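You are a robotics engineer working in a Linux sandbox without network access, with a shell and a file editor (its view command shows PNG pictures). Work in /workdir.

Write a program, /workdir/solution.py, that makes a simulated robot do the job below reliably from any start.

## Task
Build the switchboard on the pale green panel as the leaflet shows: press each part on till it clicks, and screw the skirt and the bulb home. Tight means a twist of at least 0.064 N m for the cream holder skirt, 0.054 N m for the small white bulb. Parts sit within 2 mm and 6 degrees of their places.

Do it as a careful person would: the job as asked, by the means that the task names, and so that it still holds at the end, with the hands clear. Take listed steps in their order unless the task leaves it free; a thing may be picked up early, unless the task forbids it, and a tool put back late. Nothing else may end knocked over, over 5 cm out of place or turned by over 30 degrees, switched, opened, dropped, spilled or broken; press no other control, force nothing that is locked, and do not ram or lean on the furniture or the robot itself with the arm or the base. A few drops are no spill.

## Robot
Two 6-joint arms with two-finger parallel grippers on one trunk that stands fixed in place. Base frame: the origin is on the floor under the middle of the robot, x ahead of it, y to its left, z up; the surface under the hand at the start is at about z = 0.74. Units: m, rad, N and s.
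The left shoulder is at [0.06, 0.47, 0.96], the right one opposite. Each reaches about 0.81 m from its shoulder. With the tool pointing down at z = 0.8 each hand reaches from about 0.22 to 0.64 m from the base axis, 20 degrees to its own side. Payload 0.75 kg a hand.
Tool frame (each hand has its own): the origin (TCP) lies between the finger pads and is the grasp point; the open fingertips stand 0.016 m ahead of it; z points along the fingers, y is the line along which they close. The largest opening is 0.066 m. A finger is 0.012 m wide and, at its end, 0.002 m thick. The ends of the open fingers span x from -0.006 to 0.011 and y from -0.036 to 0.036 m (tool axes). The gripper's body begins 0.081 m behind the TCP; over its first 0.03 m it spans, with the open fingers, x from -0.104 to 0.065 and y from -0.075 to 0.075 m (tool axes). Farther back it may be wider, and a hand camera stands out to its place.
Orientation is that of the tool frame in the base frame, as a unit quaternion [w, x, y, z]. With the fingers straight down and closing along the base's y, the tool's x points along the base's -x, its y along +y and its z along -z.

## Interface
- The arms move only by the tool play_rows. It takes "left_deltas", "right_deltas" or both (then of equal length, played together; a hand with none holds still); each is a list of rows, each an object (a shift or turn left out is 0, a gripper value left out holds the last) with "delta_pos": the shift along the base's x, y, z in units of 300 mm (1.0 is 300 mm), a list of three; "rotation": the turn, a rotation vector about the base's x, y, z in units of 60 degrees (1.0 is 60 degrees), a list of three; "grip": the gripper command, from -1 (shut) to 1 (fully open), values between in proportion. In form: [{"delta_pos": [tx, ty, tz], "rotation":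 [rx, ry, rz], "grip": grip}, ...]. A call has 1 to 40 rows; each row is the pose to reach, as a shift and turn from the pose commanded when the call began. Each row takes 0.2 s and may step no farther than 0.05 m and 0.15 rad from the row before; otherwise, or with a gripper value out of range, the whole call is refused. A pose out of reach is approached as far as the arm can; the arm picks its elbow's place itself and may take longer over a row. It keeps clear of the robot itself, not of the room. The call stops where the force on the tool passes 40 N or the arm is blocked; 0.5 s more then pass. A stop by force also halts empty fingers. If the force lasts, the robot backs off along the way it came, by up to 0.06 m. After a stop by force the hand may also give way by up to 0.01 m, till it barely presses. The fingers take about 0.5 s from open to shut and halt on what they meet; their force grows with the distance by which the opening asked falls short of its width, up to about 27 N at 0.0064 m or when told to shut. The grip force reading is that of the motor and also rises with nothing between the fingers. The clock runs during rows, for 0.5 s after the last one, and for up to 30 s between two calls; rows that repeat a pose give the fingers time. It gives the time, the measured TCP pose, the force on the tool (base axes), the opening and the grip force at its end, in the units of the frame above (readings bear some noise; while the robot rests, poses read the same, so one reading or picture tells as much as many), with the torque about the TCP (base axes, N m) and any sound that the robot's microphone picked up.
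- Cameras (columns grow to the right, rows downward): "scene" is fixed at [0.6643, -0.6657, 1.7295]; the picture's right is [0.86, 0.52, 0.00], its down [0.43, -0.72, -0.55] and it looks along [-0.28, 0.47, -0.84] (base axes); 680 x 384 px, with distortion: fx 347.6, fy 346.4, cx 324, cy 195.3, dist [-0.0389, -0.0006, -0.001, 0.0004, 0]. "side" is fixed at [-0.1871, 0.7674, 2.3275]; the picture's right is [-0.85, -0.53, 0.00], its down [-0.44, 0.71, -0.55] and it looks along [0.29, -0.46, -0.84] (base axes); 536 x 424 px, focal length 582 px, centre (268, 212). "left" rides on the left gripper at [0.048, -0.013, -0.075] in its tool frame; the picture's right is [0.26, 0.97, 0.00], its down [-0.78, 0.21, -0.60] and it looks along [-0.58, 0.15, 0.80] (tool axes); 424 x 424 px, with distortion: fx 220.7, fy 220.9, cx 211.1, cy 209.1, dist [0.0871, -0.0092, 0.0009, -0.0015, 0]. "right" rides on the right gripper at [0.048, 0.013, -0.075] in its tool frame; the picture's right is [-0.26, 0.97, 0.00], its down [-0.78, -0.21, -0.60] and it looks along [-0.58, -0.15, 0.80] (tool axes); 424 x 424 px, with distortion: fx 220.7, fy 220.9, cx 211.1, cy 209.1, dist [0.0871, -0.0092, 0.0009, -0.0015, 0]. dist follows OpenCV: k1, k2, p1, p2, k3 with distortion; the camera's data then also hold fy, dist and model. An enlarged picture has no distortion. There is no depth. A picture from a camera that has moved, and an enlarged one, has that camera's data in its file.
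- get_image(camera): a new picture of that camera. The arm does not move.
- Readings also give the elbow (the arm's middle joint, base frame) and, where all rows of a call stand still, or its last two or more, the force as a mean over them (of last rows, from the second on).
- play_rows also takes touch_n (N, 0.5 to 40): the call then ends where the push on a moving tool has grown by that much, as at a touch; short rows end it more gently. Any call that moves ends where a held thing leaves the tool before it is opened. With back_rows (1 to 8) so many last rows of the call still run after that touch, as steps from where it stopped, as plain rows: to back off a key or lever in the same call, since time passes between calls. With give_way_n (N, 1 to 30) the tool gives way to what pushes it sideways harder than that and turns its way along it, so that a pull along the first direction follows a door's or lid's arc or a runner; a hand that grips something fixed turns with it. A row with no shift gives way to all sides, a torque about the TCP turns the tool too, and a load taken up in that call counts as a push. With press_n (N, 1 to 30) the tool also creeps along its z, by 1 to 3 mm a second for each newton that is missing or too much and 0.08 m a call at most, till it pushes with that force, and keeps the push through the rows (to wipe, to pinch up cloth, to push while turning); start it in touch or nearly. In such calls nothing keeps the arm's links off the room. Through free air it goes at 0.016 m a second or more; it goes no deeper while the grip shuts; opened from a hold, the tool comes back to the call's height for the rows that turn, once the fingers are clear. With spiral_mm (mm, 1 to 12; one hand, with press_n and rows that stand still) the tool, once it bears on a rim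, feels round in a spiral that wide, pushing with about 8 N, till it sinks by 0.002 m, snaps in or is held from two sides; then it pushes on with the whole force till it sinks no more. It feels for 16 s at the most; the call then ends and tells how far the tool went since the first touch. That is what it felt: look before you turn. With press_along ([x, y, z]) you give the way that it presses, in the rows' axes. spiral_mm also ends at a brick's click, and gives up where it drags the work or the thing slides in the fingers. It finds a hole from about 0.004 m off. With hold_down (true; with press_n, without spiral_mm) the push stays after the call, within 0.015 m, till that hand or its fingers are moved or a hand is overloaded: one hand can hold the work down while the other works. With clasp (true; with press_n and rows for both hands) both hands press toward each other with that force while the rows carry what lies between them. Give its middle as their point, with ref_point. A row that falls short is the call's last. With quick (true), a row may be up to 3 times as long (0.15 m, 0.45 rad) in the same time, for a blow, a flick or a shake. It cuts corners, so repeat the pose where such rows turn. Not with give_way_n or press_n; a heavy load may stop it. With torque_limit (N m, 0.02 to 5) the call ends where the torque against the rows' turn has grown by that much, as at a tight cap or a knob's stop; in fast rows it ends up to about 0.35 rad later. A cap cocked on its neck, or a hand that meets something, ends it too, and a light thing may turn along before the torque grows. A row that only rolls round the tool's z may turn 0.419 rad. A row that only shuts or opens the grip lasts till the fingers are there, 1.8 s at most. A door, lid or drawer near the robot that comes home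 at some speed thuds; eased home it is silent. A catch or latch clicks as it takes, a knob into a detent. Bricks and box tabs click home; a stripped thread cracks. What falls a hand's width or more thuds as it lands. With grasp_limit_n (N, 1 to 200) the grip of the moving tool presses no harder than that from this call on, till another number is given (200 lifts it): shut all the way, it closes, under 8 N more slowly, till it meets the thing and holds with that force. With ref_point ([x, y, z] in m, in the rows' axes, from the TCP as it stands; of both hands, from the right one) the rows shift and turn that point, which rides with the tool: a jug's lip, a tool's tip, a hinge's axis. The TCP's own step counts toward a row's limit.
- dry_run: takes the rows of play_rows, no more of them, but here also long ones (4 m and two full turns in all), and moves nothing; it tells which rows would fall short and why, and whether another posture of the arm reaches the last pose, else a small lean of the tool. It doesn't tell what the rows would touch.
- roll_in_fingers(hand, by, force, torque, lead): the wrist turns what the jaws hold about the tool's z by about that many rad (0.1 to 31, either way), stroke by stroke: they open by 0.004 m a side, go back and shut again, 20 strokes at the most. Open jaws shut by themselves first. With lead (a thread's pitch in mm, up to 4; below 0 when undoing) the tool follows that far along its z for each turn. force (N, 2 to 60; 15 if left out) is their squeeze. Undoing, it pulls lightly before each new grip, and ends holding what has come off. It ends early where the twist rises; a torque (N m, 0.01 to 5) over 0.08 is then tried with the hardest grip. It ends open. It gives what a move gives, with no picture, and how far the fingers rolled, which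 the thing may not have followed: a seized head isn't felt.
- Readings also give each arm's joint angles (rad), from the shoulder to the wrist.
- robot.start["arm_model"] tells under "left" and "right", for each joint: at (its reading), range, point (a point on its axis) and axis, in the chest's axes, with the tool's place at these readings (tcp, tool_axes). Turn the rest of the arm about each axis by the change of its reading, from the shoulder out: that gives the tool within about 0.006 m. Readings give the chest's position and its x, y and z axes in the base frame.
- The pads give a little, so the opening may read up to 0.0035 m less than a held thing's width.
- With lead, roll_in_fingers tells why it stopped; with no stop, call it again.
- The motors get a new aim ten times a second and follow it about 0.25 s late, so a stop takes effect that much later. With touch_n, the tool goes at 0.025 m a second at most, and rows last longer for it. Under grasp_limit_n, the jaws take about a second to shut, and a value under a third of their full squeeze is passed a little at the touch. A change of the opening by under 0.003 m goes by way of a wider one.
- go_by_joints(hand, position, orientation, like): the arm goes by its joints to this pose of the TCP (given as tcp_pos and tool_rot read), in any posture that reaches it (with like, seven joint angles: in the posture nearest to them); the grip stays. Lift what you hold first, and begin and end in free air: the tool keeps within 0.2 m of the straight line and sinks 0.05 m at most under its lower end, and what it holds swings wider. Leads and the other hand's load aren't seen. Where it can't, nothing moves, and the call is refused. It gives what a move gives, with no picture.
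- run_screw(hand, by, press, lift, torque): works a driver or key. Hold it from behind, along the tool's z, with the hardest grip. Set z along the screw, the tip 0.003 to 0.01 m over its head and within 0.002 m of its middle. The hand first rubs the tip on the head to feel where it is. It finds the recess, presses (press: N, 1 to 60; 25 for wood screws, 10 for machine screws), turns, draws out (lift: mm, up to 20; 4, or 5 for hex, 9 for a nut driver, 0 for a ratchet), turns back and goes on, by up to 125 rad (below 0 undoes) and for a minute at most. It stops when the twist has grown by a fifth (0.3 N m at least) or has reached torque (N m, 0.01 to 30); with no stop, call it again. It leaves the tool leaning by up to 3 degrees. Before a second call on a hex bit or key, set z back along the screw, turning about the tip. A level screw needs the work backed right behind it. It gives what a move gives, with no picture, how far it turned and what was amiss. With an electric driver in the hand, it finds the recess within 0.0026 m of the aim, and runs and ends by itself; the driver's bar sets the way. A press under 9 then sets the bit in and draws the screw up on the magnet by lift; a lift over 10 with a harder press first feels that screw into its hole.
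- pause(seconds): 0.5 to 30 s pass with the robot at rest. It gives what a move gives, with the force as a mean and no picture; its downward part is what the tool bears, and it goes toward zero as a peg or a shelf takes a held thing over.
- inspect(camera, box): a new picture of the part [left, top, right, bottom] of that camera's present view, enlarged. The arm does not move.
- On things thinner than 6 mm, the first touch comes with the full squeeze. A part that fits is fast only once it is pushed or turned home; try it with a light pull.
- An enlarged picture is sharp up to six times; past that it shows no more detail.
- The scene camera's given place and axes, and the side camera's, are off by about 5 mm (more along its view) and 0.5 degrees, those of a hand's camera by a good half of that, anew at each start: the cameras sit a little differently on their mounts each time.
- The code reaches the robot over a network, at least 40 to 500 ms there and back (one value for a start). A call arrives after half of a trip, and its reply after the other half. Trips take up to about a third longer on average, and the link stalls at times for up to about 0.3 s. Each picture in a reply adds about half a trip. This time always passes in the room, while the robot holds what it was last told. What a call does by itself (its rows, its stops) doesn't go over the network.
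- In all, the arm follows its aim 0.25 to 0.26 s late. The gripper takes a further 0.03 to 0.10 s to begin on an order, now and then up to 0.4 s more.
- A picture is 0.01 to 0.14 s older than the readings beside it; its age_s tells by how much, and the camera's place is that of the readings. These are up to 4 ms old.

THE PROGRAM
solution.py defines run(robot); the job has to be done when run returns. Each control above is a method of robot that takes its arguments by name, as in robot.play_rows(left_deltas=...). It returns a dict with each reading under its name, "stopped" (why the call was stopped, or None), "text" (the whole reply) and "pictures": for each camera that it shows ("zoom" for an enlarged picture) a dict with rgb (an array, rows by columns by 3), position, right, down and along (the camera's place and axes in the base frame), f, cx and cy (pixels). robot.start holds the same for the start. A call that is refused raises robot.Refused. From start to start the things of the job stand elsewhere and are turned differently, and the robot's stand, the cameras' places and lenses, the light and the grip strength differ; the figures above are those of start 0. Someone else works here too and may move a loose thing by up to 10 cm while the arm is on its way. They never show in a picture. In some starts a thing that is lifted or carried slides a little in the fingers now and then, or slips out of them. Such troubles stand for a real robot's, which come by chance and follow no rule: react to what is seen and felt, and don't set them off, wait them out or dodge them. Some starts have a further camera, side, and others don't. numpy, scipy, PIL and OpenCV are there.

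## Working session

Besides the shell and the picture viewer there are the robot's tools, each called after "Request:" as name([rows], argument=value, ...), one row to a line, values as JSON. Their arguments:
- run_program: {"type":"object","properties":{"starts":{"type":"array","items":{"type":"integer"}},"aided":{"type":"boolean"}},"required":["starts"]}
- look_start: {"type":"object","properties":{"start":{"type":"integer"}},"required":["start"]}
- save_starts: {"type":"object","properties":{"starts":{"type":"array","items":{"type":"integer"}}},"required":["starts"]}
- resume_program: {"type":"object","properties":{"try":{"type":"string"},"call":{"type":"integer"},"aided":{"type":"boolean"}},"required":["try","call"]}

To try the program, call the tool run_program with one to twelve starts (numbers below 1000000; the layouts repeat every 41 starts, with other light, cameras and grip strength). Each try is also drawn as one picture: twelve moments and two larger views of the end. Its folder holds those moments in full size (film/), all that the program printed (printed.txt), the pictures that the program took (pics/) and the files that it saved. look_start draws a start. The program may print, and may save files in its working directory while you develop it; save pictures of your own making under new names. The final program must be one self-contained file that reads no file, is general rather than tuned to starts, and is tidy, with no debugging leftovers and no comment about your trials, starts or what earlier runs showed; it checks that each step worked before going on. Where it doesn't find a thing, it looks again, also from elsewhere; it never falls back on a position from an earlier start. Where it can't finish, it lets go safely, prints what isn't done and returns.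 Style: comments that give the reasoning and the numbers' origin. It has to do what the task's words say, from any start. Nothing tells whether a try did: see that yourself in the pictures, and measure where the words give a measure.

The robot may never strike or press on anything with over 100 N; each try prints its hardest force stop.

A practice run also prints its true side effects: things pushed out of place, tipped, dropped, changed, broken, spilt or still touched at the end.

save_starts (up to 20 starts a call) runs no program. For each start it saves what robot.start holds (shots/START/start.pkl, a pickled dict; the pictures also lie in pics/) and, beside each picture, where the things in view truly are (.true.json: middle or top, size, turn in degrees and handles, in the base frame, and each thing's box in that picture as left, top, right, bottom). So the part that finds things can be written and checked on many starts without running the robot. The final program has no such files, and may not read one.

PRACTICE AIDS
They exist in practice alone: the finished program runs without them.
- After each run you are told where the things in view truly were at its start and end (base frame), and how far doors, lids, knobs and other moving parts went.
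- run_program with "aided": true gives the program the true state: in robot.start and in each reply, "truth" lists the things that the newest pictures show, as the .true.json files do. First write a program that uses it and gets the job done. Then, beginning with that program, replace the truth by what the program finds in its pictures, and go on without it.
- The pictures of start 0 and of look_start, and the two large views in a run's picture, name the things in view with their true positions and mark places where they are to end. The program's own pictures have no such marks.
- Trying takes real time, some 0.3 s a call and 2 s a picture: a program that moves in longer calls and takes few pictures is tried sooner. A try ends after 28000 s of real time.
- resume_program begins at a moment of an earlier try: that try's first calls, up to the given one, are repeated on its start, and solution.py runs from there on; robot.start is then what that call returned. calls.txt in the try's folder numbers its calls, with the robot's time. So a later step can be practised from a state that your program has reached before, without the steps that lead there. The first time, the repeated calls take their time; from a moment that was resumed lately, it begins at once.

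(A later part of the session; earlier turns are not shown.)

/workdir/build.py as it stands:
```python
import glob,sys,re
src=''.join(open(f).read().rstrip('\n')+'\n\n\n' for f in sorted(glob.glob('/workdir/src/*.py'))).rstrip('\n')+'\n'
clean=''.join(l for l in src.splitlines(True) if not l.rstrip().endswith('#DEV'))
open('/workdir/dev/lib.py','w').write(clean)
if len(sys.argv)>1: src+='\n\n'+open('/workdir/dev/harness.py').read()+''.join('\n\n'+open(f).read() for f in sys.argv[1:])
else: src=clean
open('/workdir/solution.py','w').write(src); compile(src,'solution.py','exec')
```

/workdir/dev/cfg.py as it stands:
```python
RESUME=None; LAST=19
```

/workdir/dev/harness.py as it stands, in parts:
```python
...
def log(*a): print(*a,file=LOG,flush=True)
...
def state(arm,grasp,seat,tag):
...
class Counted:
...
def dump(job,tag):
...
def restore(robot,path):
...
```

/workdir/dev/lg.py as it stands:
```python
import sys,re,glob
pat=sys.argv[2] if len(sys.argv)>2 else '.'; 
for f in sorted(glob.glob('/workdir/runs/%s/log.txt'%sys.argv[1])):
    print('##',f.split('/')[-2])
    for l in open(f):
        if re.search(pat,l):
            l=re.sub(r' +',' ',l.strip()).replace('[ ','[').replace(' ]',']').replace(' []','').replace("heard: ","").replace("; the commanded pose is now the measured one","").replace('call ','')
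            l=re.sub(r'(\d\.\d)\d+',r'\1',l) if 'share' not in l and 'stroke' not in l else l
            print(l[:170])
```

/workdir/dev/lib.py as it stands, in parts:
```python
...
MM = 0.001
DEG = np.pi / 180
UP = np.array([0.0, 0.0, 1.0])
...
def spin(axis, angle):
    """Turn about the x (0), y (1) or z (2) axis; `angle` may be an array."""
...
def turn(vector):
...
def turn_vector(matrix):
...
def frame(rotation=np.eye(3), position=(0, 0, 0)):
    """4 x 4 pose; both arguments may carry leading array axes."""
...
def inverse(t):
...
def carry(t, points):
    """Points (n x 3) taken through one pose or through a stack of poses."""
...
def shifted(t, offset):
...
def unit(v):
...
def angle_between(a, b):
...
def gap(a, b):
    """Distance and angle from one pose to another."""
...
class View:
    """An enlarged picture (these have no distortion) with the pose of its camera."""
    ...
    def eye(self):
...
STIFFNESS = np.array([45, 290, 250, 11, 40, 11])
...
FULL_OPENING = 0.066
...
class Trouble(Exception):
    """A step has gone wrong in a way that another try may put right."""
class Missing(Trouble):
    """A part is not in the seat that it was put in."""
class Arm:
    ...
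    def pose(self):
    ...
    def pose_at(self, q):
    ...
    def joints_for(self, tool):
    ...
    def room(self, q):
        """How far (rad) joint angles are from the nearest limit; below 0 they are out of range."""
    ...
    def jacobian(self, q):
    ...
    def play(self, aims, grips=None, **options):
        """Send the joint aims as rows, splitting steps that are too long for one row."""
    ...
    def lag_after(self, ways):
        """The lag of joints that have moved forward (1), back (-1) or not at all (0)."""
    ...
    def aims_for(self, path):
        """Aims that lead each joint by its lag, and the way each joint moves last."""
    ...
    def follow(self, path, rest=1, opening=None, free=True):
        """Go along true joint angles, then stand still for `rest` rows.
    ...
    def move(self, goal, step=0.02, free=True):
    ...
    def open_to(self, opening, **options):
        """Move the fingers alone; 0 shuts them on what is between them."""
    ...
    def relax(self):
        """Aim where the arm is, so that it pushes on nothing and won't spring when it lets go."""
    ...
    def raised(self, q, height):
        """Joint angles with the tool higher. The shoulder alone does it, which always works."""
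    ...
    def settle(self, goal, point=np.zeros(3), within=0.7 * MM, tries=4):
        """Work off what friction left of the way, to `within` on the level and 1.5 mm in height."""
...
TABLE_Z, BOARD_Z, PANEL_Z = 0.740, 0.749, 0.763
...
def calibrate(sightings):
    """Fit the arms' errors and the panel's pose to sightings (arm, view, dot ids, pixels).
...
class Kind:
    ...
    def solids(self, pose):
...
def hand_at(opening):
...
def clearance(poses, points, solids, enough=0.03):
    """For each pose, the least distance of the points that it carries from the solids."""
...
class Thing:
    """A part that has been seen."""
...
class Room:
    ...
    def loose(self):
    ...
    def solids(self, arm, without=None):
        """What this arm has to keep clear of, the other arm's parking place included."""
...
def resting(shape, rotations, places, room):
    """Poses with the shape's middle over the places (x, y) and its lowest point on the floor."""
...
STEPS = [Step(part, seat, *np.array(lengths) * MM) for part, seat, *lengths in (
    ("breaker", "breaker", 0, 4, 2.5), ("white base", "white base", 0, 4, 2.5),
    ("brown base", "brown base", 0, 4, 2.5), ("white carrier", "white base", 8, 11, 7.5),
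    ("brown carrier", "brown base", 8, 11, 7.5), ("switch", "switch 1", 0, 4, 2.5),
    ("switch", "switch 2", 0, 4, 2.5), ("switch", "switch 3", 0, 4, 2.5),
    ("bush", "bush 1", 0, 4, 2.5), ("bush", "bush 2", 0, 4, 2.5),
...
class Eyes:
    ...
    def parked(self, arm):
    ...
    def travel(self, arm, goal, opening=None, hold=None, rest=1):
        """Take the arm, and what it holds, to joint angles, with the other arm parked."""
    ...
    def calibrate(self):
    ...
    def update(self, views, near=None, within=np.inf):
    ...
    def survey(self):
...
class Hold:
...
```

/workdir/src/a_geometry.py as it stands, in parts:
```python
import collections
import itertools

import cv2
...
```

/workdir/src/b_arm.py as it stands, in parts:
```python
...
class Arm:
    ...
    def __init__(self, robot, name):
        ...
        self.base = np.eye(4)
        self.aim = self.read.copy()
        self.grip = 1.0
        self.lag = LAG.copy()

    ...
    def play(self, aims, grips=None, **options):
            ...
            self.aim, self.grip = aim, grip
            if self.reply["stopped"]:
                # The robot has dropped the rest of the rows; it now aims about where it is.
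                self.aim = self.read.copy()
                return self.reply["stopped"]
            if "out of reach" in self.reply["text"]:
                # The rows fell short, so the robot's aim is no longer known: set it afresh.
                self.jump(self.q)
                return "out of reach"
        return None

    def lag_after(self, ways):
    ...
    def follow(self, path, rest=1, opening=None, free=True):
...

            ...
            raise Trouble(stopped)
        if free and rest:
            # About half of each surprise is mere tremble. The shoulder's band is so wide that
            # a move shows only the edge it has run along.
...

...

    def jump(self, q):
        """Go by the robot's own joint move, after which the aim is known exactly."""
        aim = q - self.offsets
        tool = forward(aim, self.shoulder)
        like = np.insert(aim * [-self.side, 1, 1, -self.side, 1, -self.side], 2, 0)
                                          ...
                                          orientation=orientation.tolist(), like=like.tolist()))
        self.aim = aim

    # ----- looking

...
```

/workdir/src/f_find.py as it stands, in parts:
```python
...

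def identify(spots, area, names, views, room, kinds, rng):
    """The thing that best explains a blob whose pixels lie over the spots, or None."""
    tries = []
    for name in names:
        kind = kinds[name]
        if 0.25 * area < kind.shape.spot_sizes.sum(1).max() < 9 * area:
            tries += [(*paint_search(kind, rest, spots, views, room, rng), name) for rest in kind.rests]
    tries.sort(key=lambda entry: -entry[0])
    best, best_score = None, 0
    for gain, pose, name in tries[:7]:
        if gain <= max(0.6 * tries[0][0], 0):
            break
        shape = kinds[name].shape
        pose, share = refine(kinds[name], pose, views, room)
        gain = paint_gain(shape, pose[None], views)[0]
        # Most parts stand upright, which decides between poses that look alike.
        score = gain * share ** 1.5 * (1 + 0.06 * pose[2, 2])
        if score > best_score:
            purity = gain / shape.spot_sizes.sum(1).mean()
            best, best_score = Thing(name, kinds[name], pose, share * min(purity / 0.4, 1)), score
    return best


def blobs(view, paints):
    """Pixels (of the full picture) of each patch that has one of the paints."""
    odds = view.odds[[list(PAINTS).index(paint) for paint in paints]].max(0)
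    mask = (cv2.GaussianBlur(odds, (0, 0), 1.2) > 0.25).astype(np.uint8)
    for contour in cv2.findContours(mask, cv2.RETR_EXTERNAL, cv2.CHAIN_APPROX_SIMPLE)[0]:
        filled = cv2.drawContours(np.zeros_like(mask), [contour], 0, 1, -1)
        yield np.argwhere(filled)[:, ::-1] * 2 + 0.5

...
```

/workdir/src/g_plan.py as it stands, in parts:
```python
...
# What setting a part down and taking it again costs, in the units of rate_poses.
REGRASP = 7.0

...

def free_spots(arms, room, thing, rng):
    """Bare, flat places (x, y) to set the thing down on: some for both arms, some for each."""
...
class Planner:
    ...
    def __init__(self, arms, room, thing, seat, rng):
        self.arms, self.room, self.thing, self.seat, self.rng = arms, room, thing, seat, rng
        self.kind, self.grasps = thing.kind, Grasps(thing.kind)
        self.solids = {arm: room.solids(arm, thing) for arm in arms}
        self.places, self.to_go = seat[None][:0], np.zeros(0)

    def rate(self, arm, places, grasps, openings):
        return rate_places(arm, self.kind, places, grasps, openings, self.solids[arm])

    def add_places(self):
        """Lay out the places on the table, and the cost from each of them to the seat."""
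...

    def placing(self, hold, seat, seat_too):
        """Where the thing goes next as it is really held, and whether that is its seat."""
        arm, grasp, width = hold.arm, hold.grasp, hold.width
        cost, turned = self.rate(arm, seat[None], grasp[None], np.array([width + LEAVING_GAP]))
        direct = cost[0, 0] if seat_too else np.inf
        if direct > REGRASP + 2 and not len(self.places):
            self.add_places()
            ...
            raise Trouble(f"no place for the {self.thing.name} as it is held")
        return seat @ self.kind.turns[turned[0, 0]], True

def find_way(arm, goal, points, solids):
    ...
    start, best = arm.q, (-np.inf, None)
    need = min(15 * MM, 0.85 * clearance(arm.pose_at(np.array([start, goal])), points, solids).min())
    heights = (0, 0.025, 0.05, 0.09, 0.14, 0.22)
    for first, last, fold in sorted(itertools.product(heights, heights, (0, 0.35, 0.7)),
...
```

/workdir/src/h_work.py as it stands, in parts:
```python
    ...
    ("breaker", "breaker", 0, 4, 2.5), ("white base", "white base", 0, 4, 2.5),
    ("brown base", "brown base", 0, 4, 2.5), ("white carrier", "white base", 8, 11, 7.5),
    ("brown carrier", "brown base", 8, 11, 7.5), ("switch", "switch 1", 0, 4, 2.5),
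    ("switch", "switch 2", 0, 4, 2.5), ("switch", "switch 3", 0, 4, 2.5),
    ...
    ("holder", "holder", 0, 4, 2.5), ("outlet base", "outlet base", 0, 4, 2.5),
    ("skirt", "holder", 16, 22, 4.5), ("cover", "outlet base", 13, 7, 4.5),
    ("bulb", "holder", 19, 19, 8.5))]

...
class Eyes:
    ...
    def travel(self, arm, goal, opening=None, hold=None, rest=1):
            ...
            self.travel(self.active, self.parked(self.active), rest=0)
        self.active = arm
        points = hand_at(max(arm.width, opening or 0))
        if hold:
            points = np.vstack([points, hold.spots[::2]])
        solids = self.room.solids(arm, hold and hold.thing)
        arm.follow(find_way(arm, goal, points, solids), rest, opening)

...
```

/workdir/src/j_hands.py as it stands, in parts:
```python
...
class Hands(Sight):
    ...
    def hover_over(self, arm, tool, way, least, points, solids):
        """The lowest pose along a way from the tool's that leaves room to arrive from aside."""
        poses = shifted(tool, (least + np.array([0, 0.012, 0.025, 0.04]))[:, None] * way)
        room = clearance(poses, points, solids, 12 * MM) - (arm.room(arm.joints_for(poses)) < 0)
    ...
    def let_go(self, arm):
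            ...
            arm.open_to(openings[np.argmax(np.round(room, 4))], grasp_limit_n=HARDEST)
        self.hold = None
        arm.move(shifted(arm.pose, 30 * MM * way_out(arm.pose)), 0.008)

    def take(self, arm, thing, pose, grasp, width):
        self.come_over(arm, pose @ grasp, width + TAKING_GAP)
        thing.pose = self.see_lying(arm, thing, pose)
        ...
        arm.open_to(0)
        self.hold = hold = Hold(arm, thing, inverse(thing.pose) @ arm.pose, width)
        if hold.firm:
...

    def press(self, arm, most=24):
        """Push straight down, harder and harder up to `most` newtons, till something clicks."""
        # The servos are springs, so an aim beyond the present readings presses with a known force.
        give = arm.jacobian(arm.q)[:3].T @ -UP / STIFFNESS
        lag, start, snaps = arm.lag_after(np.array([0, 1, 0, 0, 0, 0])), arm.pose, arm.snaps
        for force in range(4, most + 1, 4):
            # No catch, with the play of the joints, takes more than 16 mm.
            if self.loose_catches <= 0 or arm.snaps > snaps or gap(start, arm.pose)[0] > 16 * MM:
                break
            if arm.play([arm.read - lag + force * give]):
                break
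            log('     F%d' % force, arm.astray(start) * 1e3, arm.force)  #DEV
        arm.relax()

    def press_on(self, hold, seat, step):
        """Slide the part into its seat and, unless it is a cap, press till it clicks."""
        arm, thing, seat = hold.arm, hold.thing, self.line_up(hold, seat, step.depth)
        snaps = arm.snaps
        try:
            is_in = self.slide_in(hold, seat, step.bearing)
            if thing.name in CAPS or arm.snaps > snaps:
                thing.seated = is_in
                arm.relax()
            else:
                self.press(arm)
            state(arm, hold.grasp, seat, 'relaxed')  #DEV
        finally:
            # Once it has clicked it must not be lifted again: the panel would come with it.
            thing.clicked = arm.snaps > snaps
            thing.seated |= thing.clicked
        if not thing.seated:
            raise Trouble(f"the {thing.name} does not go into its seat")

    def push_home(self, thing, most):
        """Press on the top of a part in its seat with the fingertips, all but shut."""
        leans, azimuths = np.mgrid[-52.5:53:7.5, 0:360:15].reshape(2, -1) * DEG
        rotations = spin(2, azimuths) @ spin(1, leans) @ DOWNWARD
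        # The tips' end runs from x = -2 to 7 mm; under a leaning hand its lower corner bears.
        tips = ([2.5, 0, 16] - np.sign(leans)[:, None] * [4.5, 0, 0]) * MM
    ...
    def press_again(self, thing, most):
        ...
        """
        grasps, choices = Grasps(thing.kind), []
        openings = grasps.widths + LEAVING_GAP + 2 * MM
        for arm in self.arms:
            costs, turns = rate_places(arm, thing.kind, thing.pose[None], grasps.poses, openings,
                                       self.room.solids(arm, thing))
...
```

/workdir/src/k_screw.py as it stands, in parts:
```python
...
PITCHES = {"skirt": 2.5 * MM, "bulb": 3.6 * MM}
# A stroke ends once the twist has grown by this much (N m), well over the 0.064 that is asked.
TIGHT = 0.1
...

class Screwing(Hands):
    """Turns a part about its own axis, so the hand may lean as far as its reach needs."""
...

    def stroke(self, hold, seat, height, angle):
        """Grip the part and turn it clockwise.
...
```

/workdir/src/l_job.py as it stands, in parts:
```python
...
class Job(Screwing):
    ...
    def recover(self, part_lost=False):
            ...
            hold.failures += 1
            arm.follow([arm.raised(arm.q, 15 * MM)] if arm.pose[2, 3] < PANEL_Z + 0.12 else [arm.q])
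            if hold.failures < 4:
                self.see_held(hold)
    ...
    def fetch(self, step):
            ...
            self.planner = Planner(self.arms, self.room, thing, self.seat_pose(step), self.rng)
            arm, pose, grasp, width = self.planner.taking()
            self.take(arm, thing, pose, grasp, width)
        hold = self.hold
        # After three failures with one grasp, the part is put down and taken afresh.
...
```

```bash
cd /workdir && cp -r src old/src_ctx6
python3 - <<'E'
import re
def sub(path, old, new):
    s=open(path).read(); assert s.count(old)==1,(path,old,s.count(old)); open(path,'w').write(s.replace(old,new))
p='src/b_arm.py'
sub(p,'''        self.aim = self.read.copy()
        self.grip = 1.0
''','''        self.aim, self.aim_known = self.read.copy(), False
        self.grip = 1.0
''')
sub(p,'''            if self.reply["stopped"]:
                # The robot has dropped the rest of the rows; it now aims about where it is.
                self.aim = self.read.copy()
                return self.reply["stopped"]
            if "out of reach" in self.reply["text"]:
                # The rows fell short, so the robot's aim is no longer known: set it afresh.
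                self.jump(self.q)
                return "out of reach"
        return None
''','''            trace(self)  #DEV
            if self.reply["stopped"] or "out of reach" in self.reply["text"]:
                # The robot has dropped the rest of the rows; it now aims about where it is.
                self.aim, self.aim_known = self.read - self.lag.mean(0), False
                return self.reply["stopped"] or "out of reach"
        return None
''')
sub(p,'''    def jump(self, q):
        """Go by the robot's own joint move, after which the aim is known exactly."""
        aim = q - self.offsets
        tool''','''    def jump(self, aim):
        """Go by the robot's own joint move, after which the aim is known exactly."""
        tool''')
sub(p,'''        self.aim = aim

    # ----- looking''','''        self.aim, self.aim_known = aim, True

    # ----- looking''')
sub(p,'''        if free and rest:
''','''        if free and rest and self.aim_known:
''')
p='src/h_work.py'
sub(p,'''        self.active = arm
        points''','''        self.active = arm
        if not arm.aim_known:
            # Rows count from the robot's aim, so any doubt about it would spoil all later moves.
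            with contextlib.suppress(self.robot.Refused):
                arm.jump(arm.aim)
        points''')
sub(p,'''("white carrier", "white base", 8, 11, 7.5),
    ("brown carrier", "brown base", 8, 11, 7.5)''','''("white carrier", "white base", 8, 11, 9),
    ("brown carrier", "brown base", 8, 11, 9)''')
sub(p,'("skirt", "holder", 16, 22, 4.5)','("skirt", "holder", 16, 22, 5.5)')
sub(p,'("bulb", "holder", 19, 19, 8.5)','("bulb", "holder", 19, 19, 10.5)')
sub('src/a_geometry.py','import collections\n','import collections\nimport contextlib\n')
E
cat >> dev/harness.py <<'E'
TRACE=open('trace.txt','w')
def trace(a):
    print(ST['calls'],a.side,int(sys._getframe(2).f_code.co_name=='press'),*np.round(np.r_[a.aim,a.read,a.force,a.torque,a.width,a.squeeze],5),file=TRACE,flush=True)
E
python3 dev/lg.py '021_start3' 'stroke|MEND|TROUBLE|on \[|seated' | tail -70 | cut -c1-200
```

```text
232_seated share 0.64 [0.39 -0.26 1.55] [-0.9 -1.24 0.26]
!! 834 secure>screw_home>stroke ['pop', 'stopped in row 16 (right hand): the torque grew by the amount asked']
stroke h 1.6 turned 42 dz -0.4 tw 0.01>-0.09 w 43.3 [5.7 4.3 1.] stopped in row 16 (right hand): the torque grew by the amoun
234_seated share 0.61 [0.22 -0.2 0.89] [-0.65 -0.91 -0.03]
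MEND 1 holder
236_seated share 0.75 [0.02 -0.52 1.18] [-0.18 0.09 0.18]
strokes right cost 3.8 lean 0 angle 120
238_seated share 0.56 [0.19 -0.14 0.78] [-0.56 -0.4 0.07]
!! 858 secure>screw_home>stroke ['pop']
stroke h 0.8 turned 120 dz 0.1 tw 0.01>0.00 w 44.0 [-11.1 -6.3 5.3] None
240_seated share 0.61 [0.23 -0.32 0.79] [-1.05 -1.08 -0.05]
MEND 1 holder
242_seated share 0.76 [-0.39 -0.28 1.36] [0.42 0.21 0.03]
strokes right cost 3.8 lean 0 angle 120
244_seated share 0.58 [0.25 -0.11 0.17] [-0.43 -0.59 0.06]
!! 891 secure>screw_home>stroke ['stopped in row 15 (right hand): the torque grew by the amount asked']
stroke h 0.2 turned 42 dz -1.4 tw -0.08>-0.25 w 43.5 [5. 2.6 2.] stopped in row 15 (right hand): the torque grew by the amoun
246_seated share 0.60 [0.21 -0.36 0.45] [-1.42 -1.28 0.04]
!! 899 secure>screw_home>stroke>open_to ['pop']
stroke h 0.5 turned 120 dz 0.9 tw 0.05>0.02 w 44.7 [-11.4 -6.1 3.5] None
248_seated share 0.59 [0.32 -0.36 0.77] [-1.01 -1.28 0.07]
MEND 1 holder
250_seated share 0.78 [-0.05 -0.41 1.49] [0.55 0.2 0.01]
strokes right cost 3.8 lean 0 angle 120
252_seated share 0.59 [0.27 -0.12 0.14] [-0.43 -0.55 -0.02]
!! 927 secure>screw_home>stroke ['stopped in row 3 (right hand): the torque grew by the amount asked']
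stroke h 0.1 turned 3 dz -0.1 tw 0.05>-0.14 w 43.4 [6.2 4.3 2.2] stopped in row 3 (right hand): the torque grew by the amount
254_seated share 0.58 [0.29 -0.24 0.4] [-1.24 -1.47 -0.02]
!! 932 secure>screw_home>stroke ['stopped in row 5 (right hand): the torque grew by the amount asked']
stroke h 0.4 turned 12 dz -0.1 tw 0.02>-0.25 w 43.4 [4.8 2.2 0.9] stopped in row 5 (right hand): the torque grew by the amount
256_seated share 0.58 [0.17 -0.34 0.42] [-1.57 -1.25 -0.03]
!! 937 secure>screw_home>stroke ['stopped in row 12 (right hand): the torque grew by the amount asked']
stroke h 0.4 turned 30 dz -0.1 tw -0.05>-0.25 w 43.1 [4.8 2.1 1.1] stopped in row 12 (right hand): the torque grew by the amoun
258_seated share 0.59 [0.38 -0.1 0.45] [-0.37 -1.19 -0.08]
!! 942 secure>screw_home>stroke ['stopped in row 3 (right hand): the torque grew by the amount asked']
stroke h 0.4 turned 3 dz -0.2 tw 0.03>-0.18 w 43.4 [1. 1.6 1.9] stopped in row 3 (right hand): the torque grew by the amount
260_seated share 0.61 [0.38 -0.17 0.48] [-0.62 -1.38 0.11]
!! 948 secure>screw_home>stroke ['stopped in row 3 (right hand): the torque grew by the amount asked']
stroke h 0.5 turned 3 dz 0.1 tw -0.05>-0.24 w 43.4 [5.1 3.2 2.3] stopped in row 3 (right hand): the torque grew by the amount
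262_seated share 0.61 [0.29 -0.23 0.33] [-1.27 -1.57 0.14]
TROUBLE the fingers have met something fetch>take>come_down
278_seated share 0.77 [-0.08 0.45 2.51] [0.45 -0.25 0.42]
280_seated share 0.80 [-0.18 0.55 -0.35] [0.01 -0.4 0.2]
TROUBLE the bulb does not go down onto its thread fetch>set_on
TROUBLE no free way for the hand fetch>set_on>line_up>bring>travel>find_way
on [1.1 0.2 10.1] [-0.1 0.0 -0.0] [2.1 1.8 8.2] 42.4
MEND 1 holder
296_seated share 0.47 [-0.46 -0.2 0.09] [-0.11 0.99 -0.]
TROUBLE the fingers miss the holder in its seat secure>mend>press_again
MEND 1 holder
301_seated share 0.51 [-0.58 0.23 0.44] [0.32 1.36 -0.18]
MEND 1 holder
303_seated share 0.51 [-0.44 -0.31 -0.18] [-0.7 0.82 -0.09]
MEND 1 lamp body
TROUBLE no free way for the hand secure>mend>press_again>come_over>travel>find_way
MEND 1 holder
308_seated share 0.53 [-0.43 0.18 0.29] [0.23 0.77 -0.21]
strokes right cost 3.8 lean 0 angle 120
TROUBLE the seat is not to be made out secure>screw_home>see_seated>see_panel
MEND 1 holder
TROUBLE the seat is not to be made out secure>mend>press_again>see_seated>see_panel
MEND 1 holder
TROUBLE the seat is not to be made out secure>mend>press_again>see_seated>see_panel
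MEND 1 holder
TROUBLE no free way for the hand secure>mend>press_again>come_over>travel>find_way
MEND 1 holder
TROUBLE the seat is not to be made out secure>mend>press_again>see_seated>see_panel
TROUBLE no free way for the hand recover>find_panel_again>view_of>travel>find_way
TROUBLE no free way for the hand recover>find_panel_again>view_of>travel>find_way
TROUBLE no free way for the hand recover>find_panel_again>view_of>travel>find_way
```

```bash
cd /workdir && python3 - <<'E'
def sub(path, old, new):
    s=open(path).read(); assert s.count(old)==1,(path,old,s.count(old)); open(path,'w').write(s.replace(old,new))
def between(path, a, b, new):
    s=open(path).read(); i=s.index(a); j=s.index(b,i) if b else len(s); open(path,'w').write(s[:i]+new+s[j:])
p='src/j_hands.py'
sub(p,'np.array([0, 0.012, 0.025, 0.04])','np.array([0, 12, 25, 40, 55, 70]) * MM')
sub(p,'''        self.hold = None
        arm.move(shifted(arm.pose, 30 * MM * way_out(arm.pose)), 0.008)
''','''        self.hold = None
        arm.move(self.hover_over(arm, arm.pose, way_out(arm.pose), 30 * MM, hand_at(arm.width),
                                 self.room.solids(arm)), 0.008)
''')
between(p,'    def press(self','    def push_home','''    def press(self, arm, most=24):
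        """Push straight down, harder and harder up to `most` newtons, till something clicks."""
        # The servos are springs, so an aim beyond the present readings presses with a known force.
        give = arm.jacobian(arm.q)[:3].T @ -UP / STIFFNESS
        lag, start, snaps = arm.lag_after(np.array([0, 1, 0, 0, 0, 0])), arm.pose, arm.snaps
        for force in range(4, most + 1, 4):
            sunk = -arm.astray(start, PINCH)[2]
            # No catch, with the play of the joints, takes more than 16 mm; a part that tips jams.
            if self.loose_catches <= 0 or arm.snaps > snaps or sunk > 16 * MM or gap(start, arm.pose)[1] > 5 * DEG:
                break
            # The aim follows the hand down but not aside, which keeps the part upright.
            if arm.play([arm.joints_for(shifted(start, -sunk * UP)) - arm.offsets - lag + force * give]):
                break
            log('     F%d' % force, arm.astray(start, PINCH) * 1e3, turn_vector(arm.pose[:3, :3] @ start[:3, :3].T) / DEG, arm.force)  #DEV
        arm.relax()

    def press_on(self, hold, seat, step):
        """Slide the part into its seat and, unless it is a cap, press till it clicks."""
        arm, thing, seat = hold.arm, hold.thing, self.line_up(hold, seat, step.depth)
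        snaps = arm.snaps
        try:
            is_in = self.slide_in(hold, seat, step.bearing)
            if thing.name in CAPS or arm.snaps > snaps:
                arm.relax()
            else:
                # A few newtons take a part down the rim's chamfer, if that is what it hangs on.
                self.press(arm, 24 if is_in else 12)
            state(arm, hold.grasp, seat, 'relaxed')  #DEV
            # A part that is in but has not clicked lines itself up once it is let go.
            thing.seated = is_in or hold.height(seat) < step.bearing
        finally:
            # Once it has clicked it must not be lifted again: the panel would come with it.
            thing.clicked = arm.snaps > snaps
            thing.seated |= thing.clicked
        if not thing.seated:
            raise Trouble(f"the {thing.name} does not go into its seat")

''')
sub(p,'''        grasps, choices = Grasps(thing.kind), []
        openings''','''        grasps, choices = Grasps(thing.kind), []
        # With a low grip the fingertips would come to bear on the rim, not on the part.
        grasps.costs += 3 * (carry(thing.pose @ grasps.poses, PINCH[None])[:, 0, 2] < PANEL_Z + 11 * MM)
        openings''')
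p='src/g_plan.py'
sub(p,'''    need = min(15 * MM, 0.85 * clearance(arm.pose_at(np.array([start, goal])), points, solids).min())
''','''    ends = clearance(arm.pose_at(np.array([start, goal])), points, solids).min()
    need = min(15 * MM, ends - 0.15 * abs(ends) - 0.5 * MM)
''')
p='src/l_job.py'
sub(p,'''            arm.follow([arm.raised(arm.q, 15 * MM)] if arm.pose[2, 3] < PANEL_Z + 0.12 else [arm.q])
''','''            if hold.pose[2, 3] < PANEL_Z + 60 * MM:
                arm.move(self.hover_over(arm, arm.pose, UP, 12 * MM, hold.spots,
                                         self.room.solids(arm, hold.thing)), 0.006)
''')
p='src/k_screw.py'
between(p,'# A stroke ends','class Screwing','''# The wrist's friction reads as up to 0.03 N m, so this reading is over the 0.064 that is asked.
TIGHT = 0.105
# At this grip (N) the fingers slip at about 0.15 N m, before the holder's catch gives at 0.2.
TWISTING_GRIP = 10
# Strokes are planned in notches of three rows.
NOTCH, ROW_TURN = 15 * DEG, 5 * DEG


def twist_on(arm):
    """The twist about the vertical against a clockwise turn, as the last joint feels it."""
    along = arm.read_pose[:3, 2]
    return arm.torque @ along / along[2]


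''')
between(p,'    def stroke(',None,'''    def stroke(self, hold, seat, height, angle, grip):
        """Grip the part and turn it clockwise.

        Gives the angle by which the hand turned, and whether it met the twist of a tight part.
        """
        arm, angles = hold.arm, np.linspace(0, angle, int(round(angle / ROW_TURN)) + 1)
        poses = seat @ frame(spin(2, -angles)) @ hold.grasp
        arm.settle(shifted(poses[0], height * UP), PINCH, 1 * MM)
        arm.open_to(0, grasp_limit_n=grip)
        if not hold.firm:
            raise Missing(f"the fingers miss the {hold.thing.name}")
        # The hand follows the thread, 2 mm ahead of it so that it presses with about 3 N.
        heights = hold.height(seat) - 2 * MM - PITCHES[hold.thing.name] * angles / (2 * np.pi)
        aims, _ = arm.aims_for(arm.joints_for(shifted(poses, heights[:, None] * UP))[1:])
        # The robot's own stop on torque comes late and with a jerk, so the twist is read between
        # short calls instead, the shorter the nearer the part is to home.
        done, rows = 0, 1 if height < 2.5 * MM else 3
        tw, start = [twist_on(arm)], arm.pose  #DEV
        while done < len(aims) and self.loose_catches <= 0 and not (done and twist_on(arm) > TIGHT):
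            if arm.play(aims[done:done + rows]):
                raise Trouble(f"the hand is stopped in turning the {hold.thing.name}")
            done += rows
            tw.append(twist_on(arm))  #DEV
        tight = twist_on(arm) > TIGHT
        log('   stroke h %.1f turned %.0f dz %.1f w %.1f sq %.1f' % (height * 1e3, angles[done] / DEG, (arm.pose - start)[2, 3] * 1e3, arm.width * 1e3, arm.squeeze), arm.force, 'tw', *np.round(np.array(tw) * 100).astype(int))  #DEV
        arm.open_to(hold.width + TAKING_GAP, grasp_limit_n=HARDEST)
        return angles[done], tight

    def screw_home(self, thing, home):
        """Turn till the part is down and tight; breaks off, telling so, if a catch lets go."""
        arm, grasp, width, angle = self.plan_strokes(thing, home)
        hold, stops, idle = Hold(arm, thing, grasp, width), 0, 0.0
        self.come_over(arm, thing.pose @ grasp, width + TAKING_GAP)
        seat, astray = self.see_seated(arm, thing, home)
        self.come_down(arm, shifted(seat @ grasp, astray[2, 3] * UP))
        lowest = astray[2, 3]
        # Five turns leave room for finding the start of the longer thread, which has three.
        for _ in range(int(10 * np.pi / angle) + 4):
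            # If the part has stopped sinking without the twist, the fingers slip: grip harder.
            grip = TWISTING_GRIP * min(1 + 0.3 * (idle // np.pi), 1.9)
            turned, tight = self.stroke(hold, seat, astray[2, 3], angle, grip)
            height = max(astray[2, 3] - PITCHES[thing.name] * turned / (2 * np.pi), 0)
            back = np.linspace(turned, 0, int(2 * turned / NOTCH) + 2)
            arm.follow(arm.joints_for(shifted(seat @ frame(spin(2, -back)) @ grasp, height * UP)))
            thing.pose = shifted(home, height * UP)
            seat, astray = self.see_seated(arm, thing, home)
            idle = 0.0 if astray[2, 3] < lowest - 0.5 * MM else idle + turned
            lowest = lowest if idle else astray[2, 3]
            # A hitch in the thread may stop one stroke. The part is tight when the next two
            # reach the twist as well, before the hand has turned by much more than the pads give.
            stops = stops + 1 if tight and turned < 35 * DEG else int(tight)
            if self.loose_catches > 0 or stops >= 3 and astray[2, 3] < 2.5 * MM:
                self.let_go(arm)
                return self.loose_catches <= 0
        raise Trouble(f"the {thing.name} does not come home")
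''')
E
cat > dev/m_sub.py <<'E'
def run(robot):
    robot=Counted(robot)
    try:
        job=Job(robot); job.calibrate(); dump(job,'cal'); job.survey()
        for k in SUB:
            dump(job,'%02d'%k); log('=====',tuple(STEPS[k][:2])); job.do_step(STEPS[k])
        dump(job,'end'); job.travel(job.active,job.parked(job.active)); print('DONE')
    except Exception as e:
        log(traceback.format_exc()); print('FAILED',repr(e)[:100])
    log('cpu %.0f real %.0f'%(time.process_time(),time.time()-ST['t0']))
E
python3 build.py; python3 dev/lg.py '021_start2' 'plan|place|TROUBLE|=====' | head -20 | cut -c1-220; ls runs/021_start6 | head -50 | tr '\n' ' '; python3 dev/lg.py '021_start6' 'see|TROUBLE|=====' | head -20 | cut -c1-200
```

```text
## 021_start2
===== ('breaker', 'breaker')
TROUBLE no grasp takes the breaker to its seat fetch>taking>taking
TROUBLE no grasp takes the breaker to its seat fetch>taking>taking
TROUBLE no grasp takes the breaker to its seat fetch>taking>taking
TROUBLE no grasp takes the breaker to its seat fetch>taking>taking
TROUBLE no grasp takes the breaker to its seat fetch>taking>taking
TROUBLE no grasp takes the breaker to its seat fetch>taking>taking
dump(job,'%02d'%k); log('=====',tuple(step[:2])); job.do_step(step)
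calls.txt film film.png log.txt ov_001_survey.jpg ov_002_see.jpg ov_003_see.jpg ov_004_again.jpg ov_005_see.jpg ov_006_see.jpg ov_007_see.jpg ov_008_see.jpg ov_009_again.jpg ov_010_see.jpg ov_011_see.jpg ov_012_see.jpg ov_013_see.jpg ov_014_again.jpg ov_015_see.jpg ov_016_see.jpg ov_017_see.jpg ov_018_see.jpg ov_019_again.jpg ov_020_see.jpg ov_021_see.jpg ov_022_see.jpg ov_023_see.jpg ov_024_see.jpg ov_025_see.jpg ov_026_see.jpg ov_027_see.jpg ov_028_survey.jpg ov_029_see.jpg ov_030_see.jpg ov_031_again.jpg ov_032_see.jpg ov_033_see.jpg ov_034_see.jpg ov_035_see.jpg pics printed.txt solution.py state_00.pkl state_cal.pkl v_001_survey.pkl v_001_survey01.pkl v_001_survey02.pkl v_001_survey03.pkl v_001_survey04.pkl v_001_survey05.pkl ## 021_start6
===== ('breaker', 'breaker')
002_see breaker 7 q0.3 (622 338)
003_see
TROUBLE no grasp takes the breaker to its seat fetch>taking>taking
005_see breaker 19 q0.5 (620 338); white base 180 q0.6 (515 354)
006_see
007_see breaker 19 q0.6 (620 338)
008_see
TROUBLE no grasp takes the breaker to its seat fetch>taking>taking
010_see breaker 19 q0.6 (620 338); white base 180 q0.6 (515 352); brown base 0 q0.6 (519 482)
011_see
012_see breaker 9 q0.3 (621 338)
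013_see
TROUBLE no grasp takes the breaker to its seat fetch>taking>taking
015_see breaker 19 q0.6 (620 338); white base 1 q0.5 (515 353)
016_see
017_see breaker 19 q0.6 (620 338)
018_see
TROUBLE no grasp takes the breaker to its seat fetch>taking>taking
```

```bash
cd /workdir && python3 - <<'E'
def sub(path, old, new):
    s=open(path).read(); assert s.count(old)==1,(path,old,s.count(old)); open(path,'w').write(s.replace(old,new))
def between(path, a, b, new):
    s=open(path).read(); i=s.index(a); j=s.index(b,i) if b else len(s); open(path,'w').write(s[:i]+new+s[j:])
p='src/g_plan.py'
sub(p,'REGRASP = 7.0','REGRASP = 6.0')
sub(p,'''def free_spots(''','''def rough_grasps(thing):
    """Tool poses over the middle of a thing that the planned grasps can't get at.

    They close on any two opposite sides, and up to 36 degrees askew: the fingers turn the thing
    to face them. Also gives the widths, the openings and the costs.
    """
    pose, shape, rows = levelled(thing), thing.kind.shape, []
    middle = carry(pose, shape.spots.mean(0)[None])[0]
    for way, width in zip(pose[:3, :3].T, shape.high - shape.low):
        if shape.rounded and abs(way @ pose[:3, 2]) < 0.5:
            width = 2 * next(x for x, _, low, high in thing.kind.blocks if high > shape.spots[:, 2].mean())
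        if abs(way[2]) > 0.6:
            continue
        for skew, side, lean, rise in itertools.product(np.arange(-36, 37, 12) * DEG, (1, -1),
                                                        np.arange(-50, 51, 2.5) * DEG, (0, 3 * MM)):
            closing = unit(side * way)
            across = unit(np.cross(closing, -UP))
            rotation = spin(2, skew) @ np.c_[across, closing, np.cross(across, closing)] @ spin(1, lean)
            # A finger is 12 mm wide, so askew it needs more room.
            opening = (width + 12 * MM * abs(np.sin(skew))) / np.cos(skew) + TAKING_GAP
            rows.append((frame(rotation, middle + rise * UP - rotation @ PINCH), width,
                         min(opening, FULL_OPENING), 6 * abs(skew) + rise / (3 * MM)))
    return map(np.array, zip(*rows))


def squared(grasp, shape):
    """The grasp once the fingers have turned the part to face them."""
    closing, pinch = grasp[:3, 1], carry(grasp, PINCH[None])[0]
    sides = np.array([unit(closing * [1, 1, 0]), UP]) if shape.rounded else np.eye(3)
    side = sides[np.abs(sides @ closing).argmax()]
    side = side * np.sign(side @ closing)
    rotation = turn(unit(np.cross(closing, side)) * angle_between(closing, side)) @ grasp[:3, :3]
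    return frame(rotation, pinch - rotation @ PINCH)


def free_spots(''')
between(p,'    def add_places(self)','    def placing(','''    def rate_seat(self, arm, seat, grasps, widths):
        """At the seat a leaning hand costs extra: it is softer there, and presses less straight."""
        costs, turns = self.rate(arm, seat[None], grasps, widths + LEAVING_GAP)
        q = arm.joints_for(seat @ self.kind.turns[turns[0]] @ grasps)
        return costs[0] + 4 * (1 + grasps[:, 2, 2]) + 12 * (np.sin(q[:, 3]) * np.sin(q[:, 4])) ** 2, turns[0]

    def add_places(self):
        """Lay out the places on the table, and the cost from each of them to the seat."""
        kind, grasps, up = self.kind, self.grasps, self.thing.pose[2, 2]
        rotations = list(spin(2, np.arange(0, 360 / len(kind.turns), 15) * DEG))
        for rest in kind.rests[1:2] * int(up < 0.8) + kind.rests[-1:] * int(up < -0.9):
            rotations += list(spin(2, np.arange(0, 360, 30) * DEG) @ rest)
        spots = free_spots(self.arms, self.room, self.thing, self.rng)
        self.places = resting(kind.shape, np.tile(rotations, (len(spots), 1, 1)),
                              np.repeat(spots, len(rotations), 0), self.room)
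        there = np.hstack([self.rate(arm, self.places, grasps.poses, grasps.widths + TAKING_GAP)[0]
                           + grasps.costs / 2 for arm in self.arms])
        holding = np.hstack([self.holding[arm] for arm in self.arms])
        for _ in range(5):
            self.to_go = REGRASP + (there + holding).min(1)
            holding = np.minimum(holding, (there + self.to_go[:, None]).min(0))
        self.holding = dict(zip(self.arms, np.split(holding, len(self.arms))))

    def taking(self):
        """The arm, the thing's pose to count from, the grasp, its width and the opening for it."""
        grasps, pose, choices = self.grasps, levelled(self.thing), []
        for arm in self.arms:
            costs, turns = self.rate(arm, pose[None], grasps.poses, grasps.widths + TAKING_GAP)
            costs = costs[0] + grasps.costs / 2 + self.holding[arm]
            k = costs.argmin()
            choices.append((costs[k], arm, pose @ self.kind.turns[turns[0, k]], grasps.poses[k],
                            grasps.widths[k], grasps.widths[k] + TAKING_GAP))
        cheapest = min(choice[0] for choice in choices)
        if cheapest > REGRASP + 4 and not len(self.places):
            self.add_places()
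            return self.taking()
        if cheapest > 3 * REGRASP and np.isfinite(self.to_go.min()):
            tools, widths, openings, extra = rough_grasps(self.thing)
            for arm in self.arms:
                costs = (rate_poses(arm, tools, openings, self.room.solids(arm)) + extra
                         + self.to_go.min() + REGRASP * (1 + (pose[2, 2] < 0.8) + (pose[2, 2] < -0.5)))
                k = costs.argmin()
                choices.append((costs[k], arm, pose, inverse(pose) @ tools[k], widths[k], openings[k]))
        cost, *choice = min(choices, key=lambda choice: choice[0])
        if not np.isfinite(cost):
            raise Trouble(f"no grasp takes the {self.thing.name} to its seat")
        log('  plan', choice[0].name, 'total %.1f' % cost, 'ROUGH %.1f' % cheapest if cost < cheapest else '', 'pinch', carry(choice[2], PINCH[None])[0] * 1e3, 'lean %.0f in part %.0f' % (angle_between((choice[1] @ choice[2])[:3, 2], -UP) / DEG, angle_between(choice[2][:3, 2], -UP) / DEG), 'w %.0f' % (choice[3] * 1e3))  #DEV
        return choice

''')
sub(p,'''        self.places, self.to_go = seat[None][:0], np.zeros(0)
''','''        self.places, self.to_go = seat[None][:0], np.zeros(0)
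        # For each arm and grasp, what the rest of the way costs once the thing is held so.
        self.holding = {arm: self.rate_seat(arm, seat, self.grasps.poses, self.grasps.widths)[0]
                        + self.grasps.costs / 2 for arm in arms}
''')
sub(p,'''        cost, turned = self.rate(arm, seat[None], grasp[None], np.array([width + LEAVING_GAP]))
        direct = cost[0, 0] if seat_too else np.inf
''','''        cost, turned = self.rate_seat(arm, seat, grasp[None], np.array([width]))
        direct = cost[0] if seat_too else np.inf
''')
sub(p,'return seat @ self.kind.turns[turned[0, 0]], True','return seat @ self.kind.turns[turned[0]], True')
sub(p,'''self.arms, self.room, self.thing, self.seat, self.rng = arms, room, thing, seat, rng''','''self.arms, self.room, self.thing, self.rng = arms, room, thing, rng''')
p='src/j_hands.py'
sub(p,'''    def take(self, arm, thing, pose, grasp, width):
        self.come_over(arm, pose @ grasp, width + TAKING_GAP)''','''    def take(self, thing, arm, pose, grasp, width, opening):
        self.come_over(arm, pose @ grasp, opening)''')
sub(p,'Hold(arm, thing, inverse(thing.pose) @ arm.pose, width)','Hold(arm, thing, squared(inverse(thing.pose) @ arm.pose, thing.kind.shape), width)')
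p='src/l_job.py'
sub(p,'''            arm, pose, grasp, width = self.planner.taking()
            self.take(arm, thing, pose, grasp, width)
''','''            self.take(thing, *self.planner.taking())
''')
E
python3 build.py
cat > dev/why.py <<'E'
import sys,os,re; sys.path.insert(0,'/workdir/dev'); os.chdir('/tmp')
import glob
for _f in sorted(glob.glob('/workdir/src/*.py')): exec(compile(open(_f).read(),_f,'exec'))
exec(open('/workdir/dev/harness.py').read())
def log(*a): print(*a)
def load(p): return restore(None,'/workdir/runs/'+p)
def loadview(p):
    d,poses=pickle.load(open(glob.glob('/workdir/runs/'+p)[0],'rb')); v=View.__new__(View); v.__dict__.update(d); return v,poses
E
cat > /tmp/t1.py <<'E'
exec(open('/workdir/dev/why.py').read())
for run,k in (('021_start2',0),('021_start6',0),('021_start20',11)):
    job=load(run+'/state_%02d.pkl'%k); step=STEPS[k]
    th=[t for t in job.room.loose() if t.name==step.part][0]
    if run=='021_start6': th.pose=loadview(run+'/v_005_see.pkl')[1][0]
    print(run,th.name,th.middle,'tilt',angle_between(th.pose[:3,2],UP)/DEG)
    t0=time.time()
    try:
        pl=Planner(job.arms,job.room,th,job.seat_pose(step),job.rng); arm,pose,grasp,w,o=pl.taking()
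        print(o,pl.placing(Hold(arm,th,squared(grasp,th.kind.shape),w),job.seat_pose(step),True)[1])
    except Trouble as e: print(e)
    print('t',time.time()-t0)
E
python3 /tmp/t1.py
```

```text
021_start2 breaker [0.56 0.11 0.77] tilt 0.028958545940973576
  plan left total 18.2 ROUGH inf pinch [ 0.15  0.01 16.49] lean 18 in part 18 w 60
  place: direct inf via 0.1 + 13.5 [0.52 0.06 0.75] up 1.0
0.066 False
t 2.856518268585205
021_start6 breaker [0.62 0.34 0.77] tilt 18.701658131981908
  plan left total 13.5 ROUGH inf pinch [ 0.15  0.01 16.49] lean 10 in part 25 w 60
  place: direct 2.3 via 0.3 + 6.7 [0.43 0.21 0.75] up 1.0
0.066 True
t 3.9597327709198
021_start20 lamp body [0.62 0.02 0.75] tilt 90.04794937999365
  plan left total 28.3 ROUGH inf pinch [-0.    2.99 11.05] lean 45 in part 130 w 18
  place: direct inf via 1.1 + 17.3 [0.41 0.21 0.76] up 0.0
0.03582726998111006 False
t 8.185290813446045
```

```bash
cd /workdir && python3 - <<'E'
def sub(path, old, new):
    s=open(path).read(); assert s.count(old)==1,(path,old,s.count(old)); open(path,'w').write(s.replace(old,new))
def between(path, a, b, new):
    s=open(path).read(); i=s.index(a); j=s.index(b,i) if b else len(s); open(path,'w').write(s[:i]+new+s[j:])
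p='src/f_find.py'
between(p,'def identify(','def blobs(','''def identify(spots, area, names, views, room, kinds, rng):
    """The thing that best explains a blob whose pixels lie over the spots, or None."""
    def judge(name, pose):
        shape = kinds[name].shape
        pose, share = refine(kinds[name], pose, views, room)
        gain = paint_gain(shape, pose[None], views)[0]
        purity = gain / shape.spot_sizes.sum(1).mean()
        # Most parts stand upright, which decides between poses that look alike.
        return (gain * share ** 1.5 * (1 + 0.06 * pose[2, 2]),
                Thing(name, kinds[name], pose, share * min(purity / 0.4, 1)))

    tries = []
    for name in names:
        kind = kinds[name]
        if 0.25 * area < kind.shape.spot_sizes.sum(1).max() < 9 * area:
            tries += [(*paint_search(kind, rest, spots, views, room, rng), name) for rest in kind.rests]
    tries.sort(key=lambda entry: -entry[0])
    judged = [judge(name, pose) for gain, pose, name in tries[:7] if gain > max(0.6 * tries[0][0], 0)]
    if not judged:
        return None
    best = max(judged, key=lambda entry: entry[0])[1]
    if 0.15 < best.quality < 0.5:
        # A poor fit may be a part that lies tipped, on the board's edge or on something else.
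        for tip in turn(20 * DEG * spin(2, np.arange(4) * np.pi / 2)[:, 0] @ room.panel[:3, :3].T):
            judged.append(judge(best.name, frame(tip, best.middle - tip @ best.middle) @ best.pose))
    return max(judged, key=lambda entry: entry[0])[1]


''')
E
python3 build.py
cat > /tmp/t2.py <<'E'
exec(open('/workdir/dev/why.py').read())
job=load('021_start6/state_00.pkl'); room=job.room
for a,b in ((2,3),(12,13),(7,8),(5,6)):
  for rep in range(2):
    views=[loadview('021_start6/v_%03d_see.pkl'%k)[0] for k in (a,b)]
    room.things=[]; t0=time.time()
    f=find_things(views,room,job.kinds,job.rng,np.array([.62,.338,.77]),0.06 if a!=5 else .16)
    print(a,['%s %.0f q%.2f (%.0f %.0f)'%(f.name,angle_between(f.pose[:3,2],UP)/DEG,f.quality,*f.middle[:2]*1e3) for f in f],'%.1f'%(time.time()-t0))
E
python3 /tmp/t2.py
```

```text
2 ['breaker 19 q0.67 (621 338)'] 0.5
2 ['breaker 19 q0.67 (621 338)'] 0.4
12 ['breaker 19 q0.69 (620 338)'] 0.3
12 ['breaker 19 q0.69 (620 338)'] 0.3
7 ['breaker 19 q0.69 (620 338)'] 0.4
7 ['breaker 19 q0.69 (620 338)'] 0.7
5 ['breaker 19 q0.57 (620 338)', 'white base 180 q0.63 (515 354)', 'white carrier 0 q0.72 (621 181)'] 1.7
5 ['breaker 19 q0.57 (620 338)', 'white base 0 q0.61 (515 353)', 'white carrier 0 q0.72 (621 181)'] 1.9
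```

```bash
cd /workdir && cat > dev/m_job.py <<'E'
def run(robot):
    robot=Counted(robot); failed=[]
    try:
        if RESUME: job=restore(robot,'/workdir/runs/'+RESUME)
        else:
            job=Job(robot); job.calibrate(); dump(job,'cal'); job.survey()
        for k in SUB:
            step=STEPS[k]
            if any(STEPS[j].seat==step.seat for j in failed): continue
            dump(job,'%02d'%k); log('=====',tuple(step[:2]))
            try: job.do_step(step)
            except Trouble as e:
                log('STEP FAILED',e); failed.append(k); job.due-=job.loose_catches
                if job.hold or len(failed)>1: raise
        dump(job,'end'); job.travel(job.active,job.parked(job.active)); print('DONE',failed,job.doubts)
    except Exception as e:
        log(traceback.format_exc()); print('FAILED',failed,repr(e)[:100])
    log('cpu %.0f real %.0f'%(time.process_time(),time.time()-ST['t0']))
E
echo "RESUME=None; SUB=[1,2,3,4,14,16,18]" > dev/cfg.py; rm dev/m_sub.py; python3 build.py dev/cfg.py dev/m_job.py; free -m
```

```text
               total        used        free      shared  buff/cache   available
Mem:            3987         366        3540          13         308        3621
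Swap:              0           0           0
```

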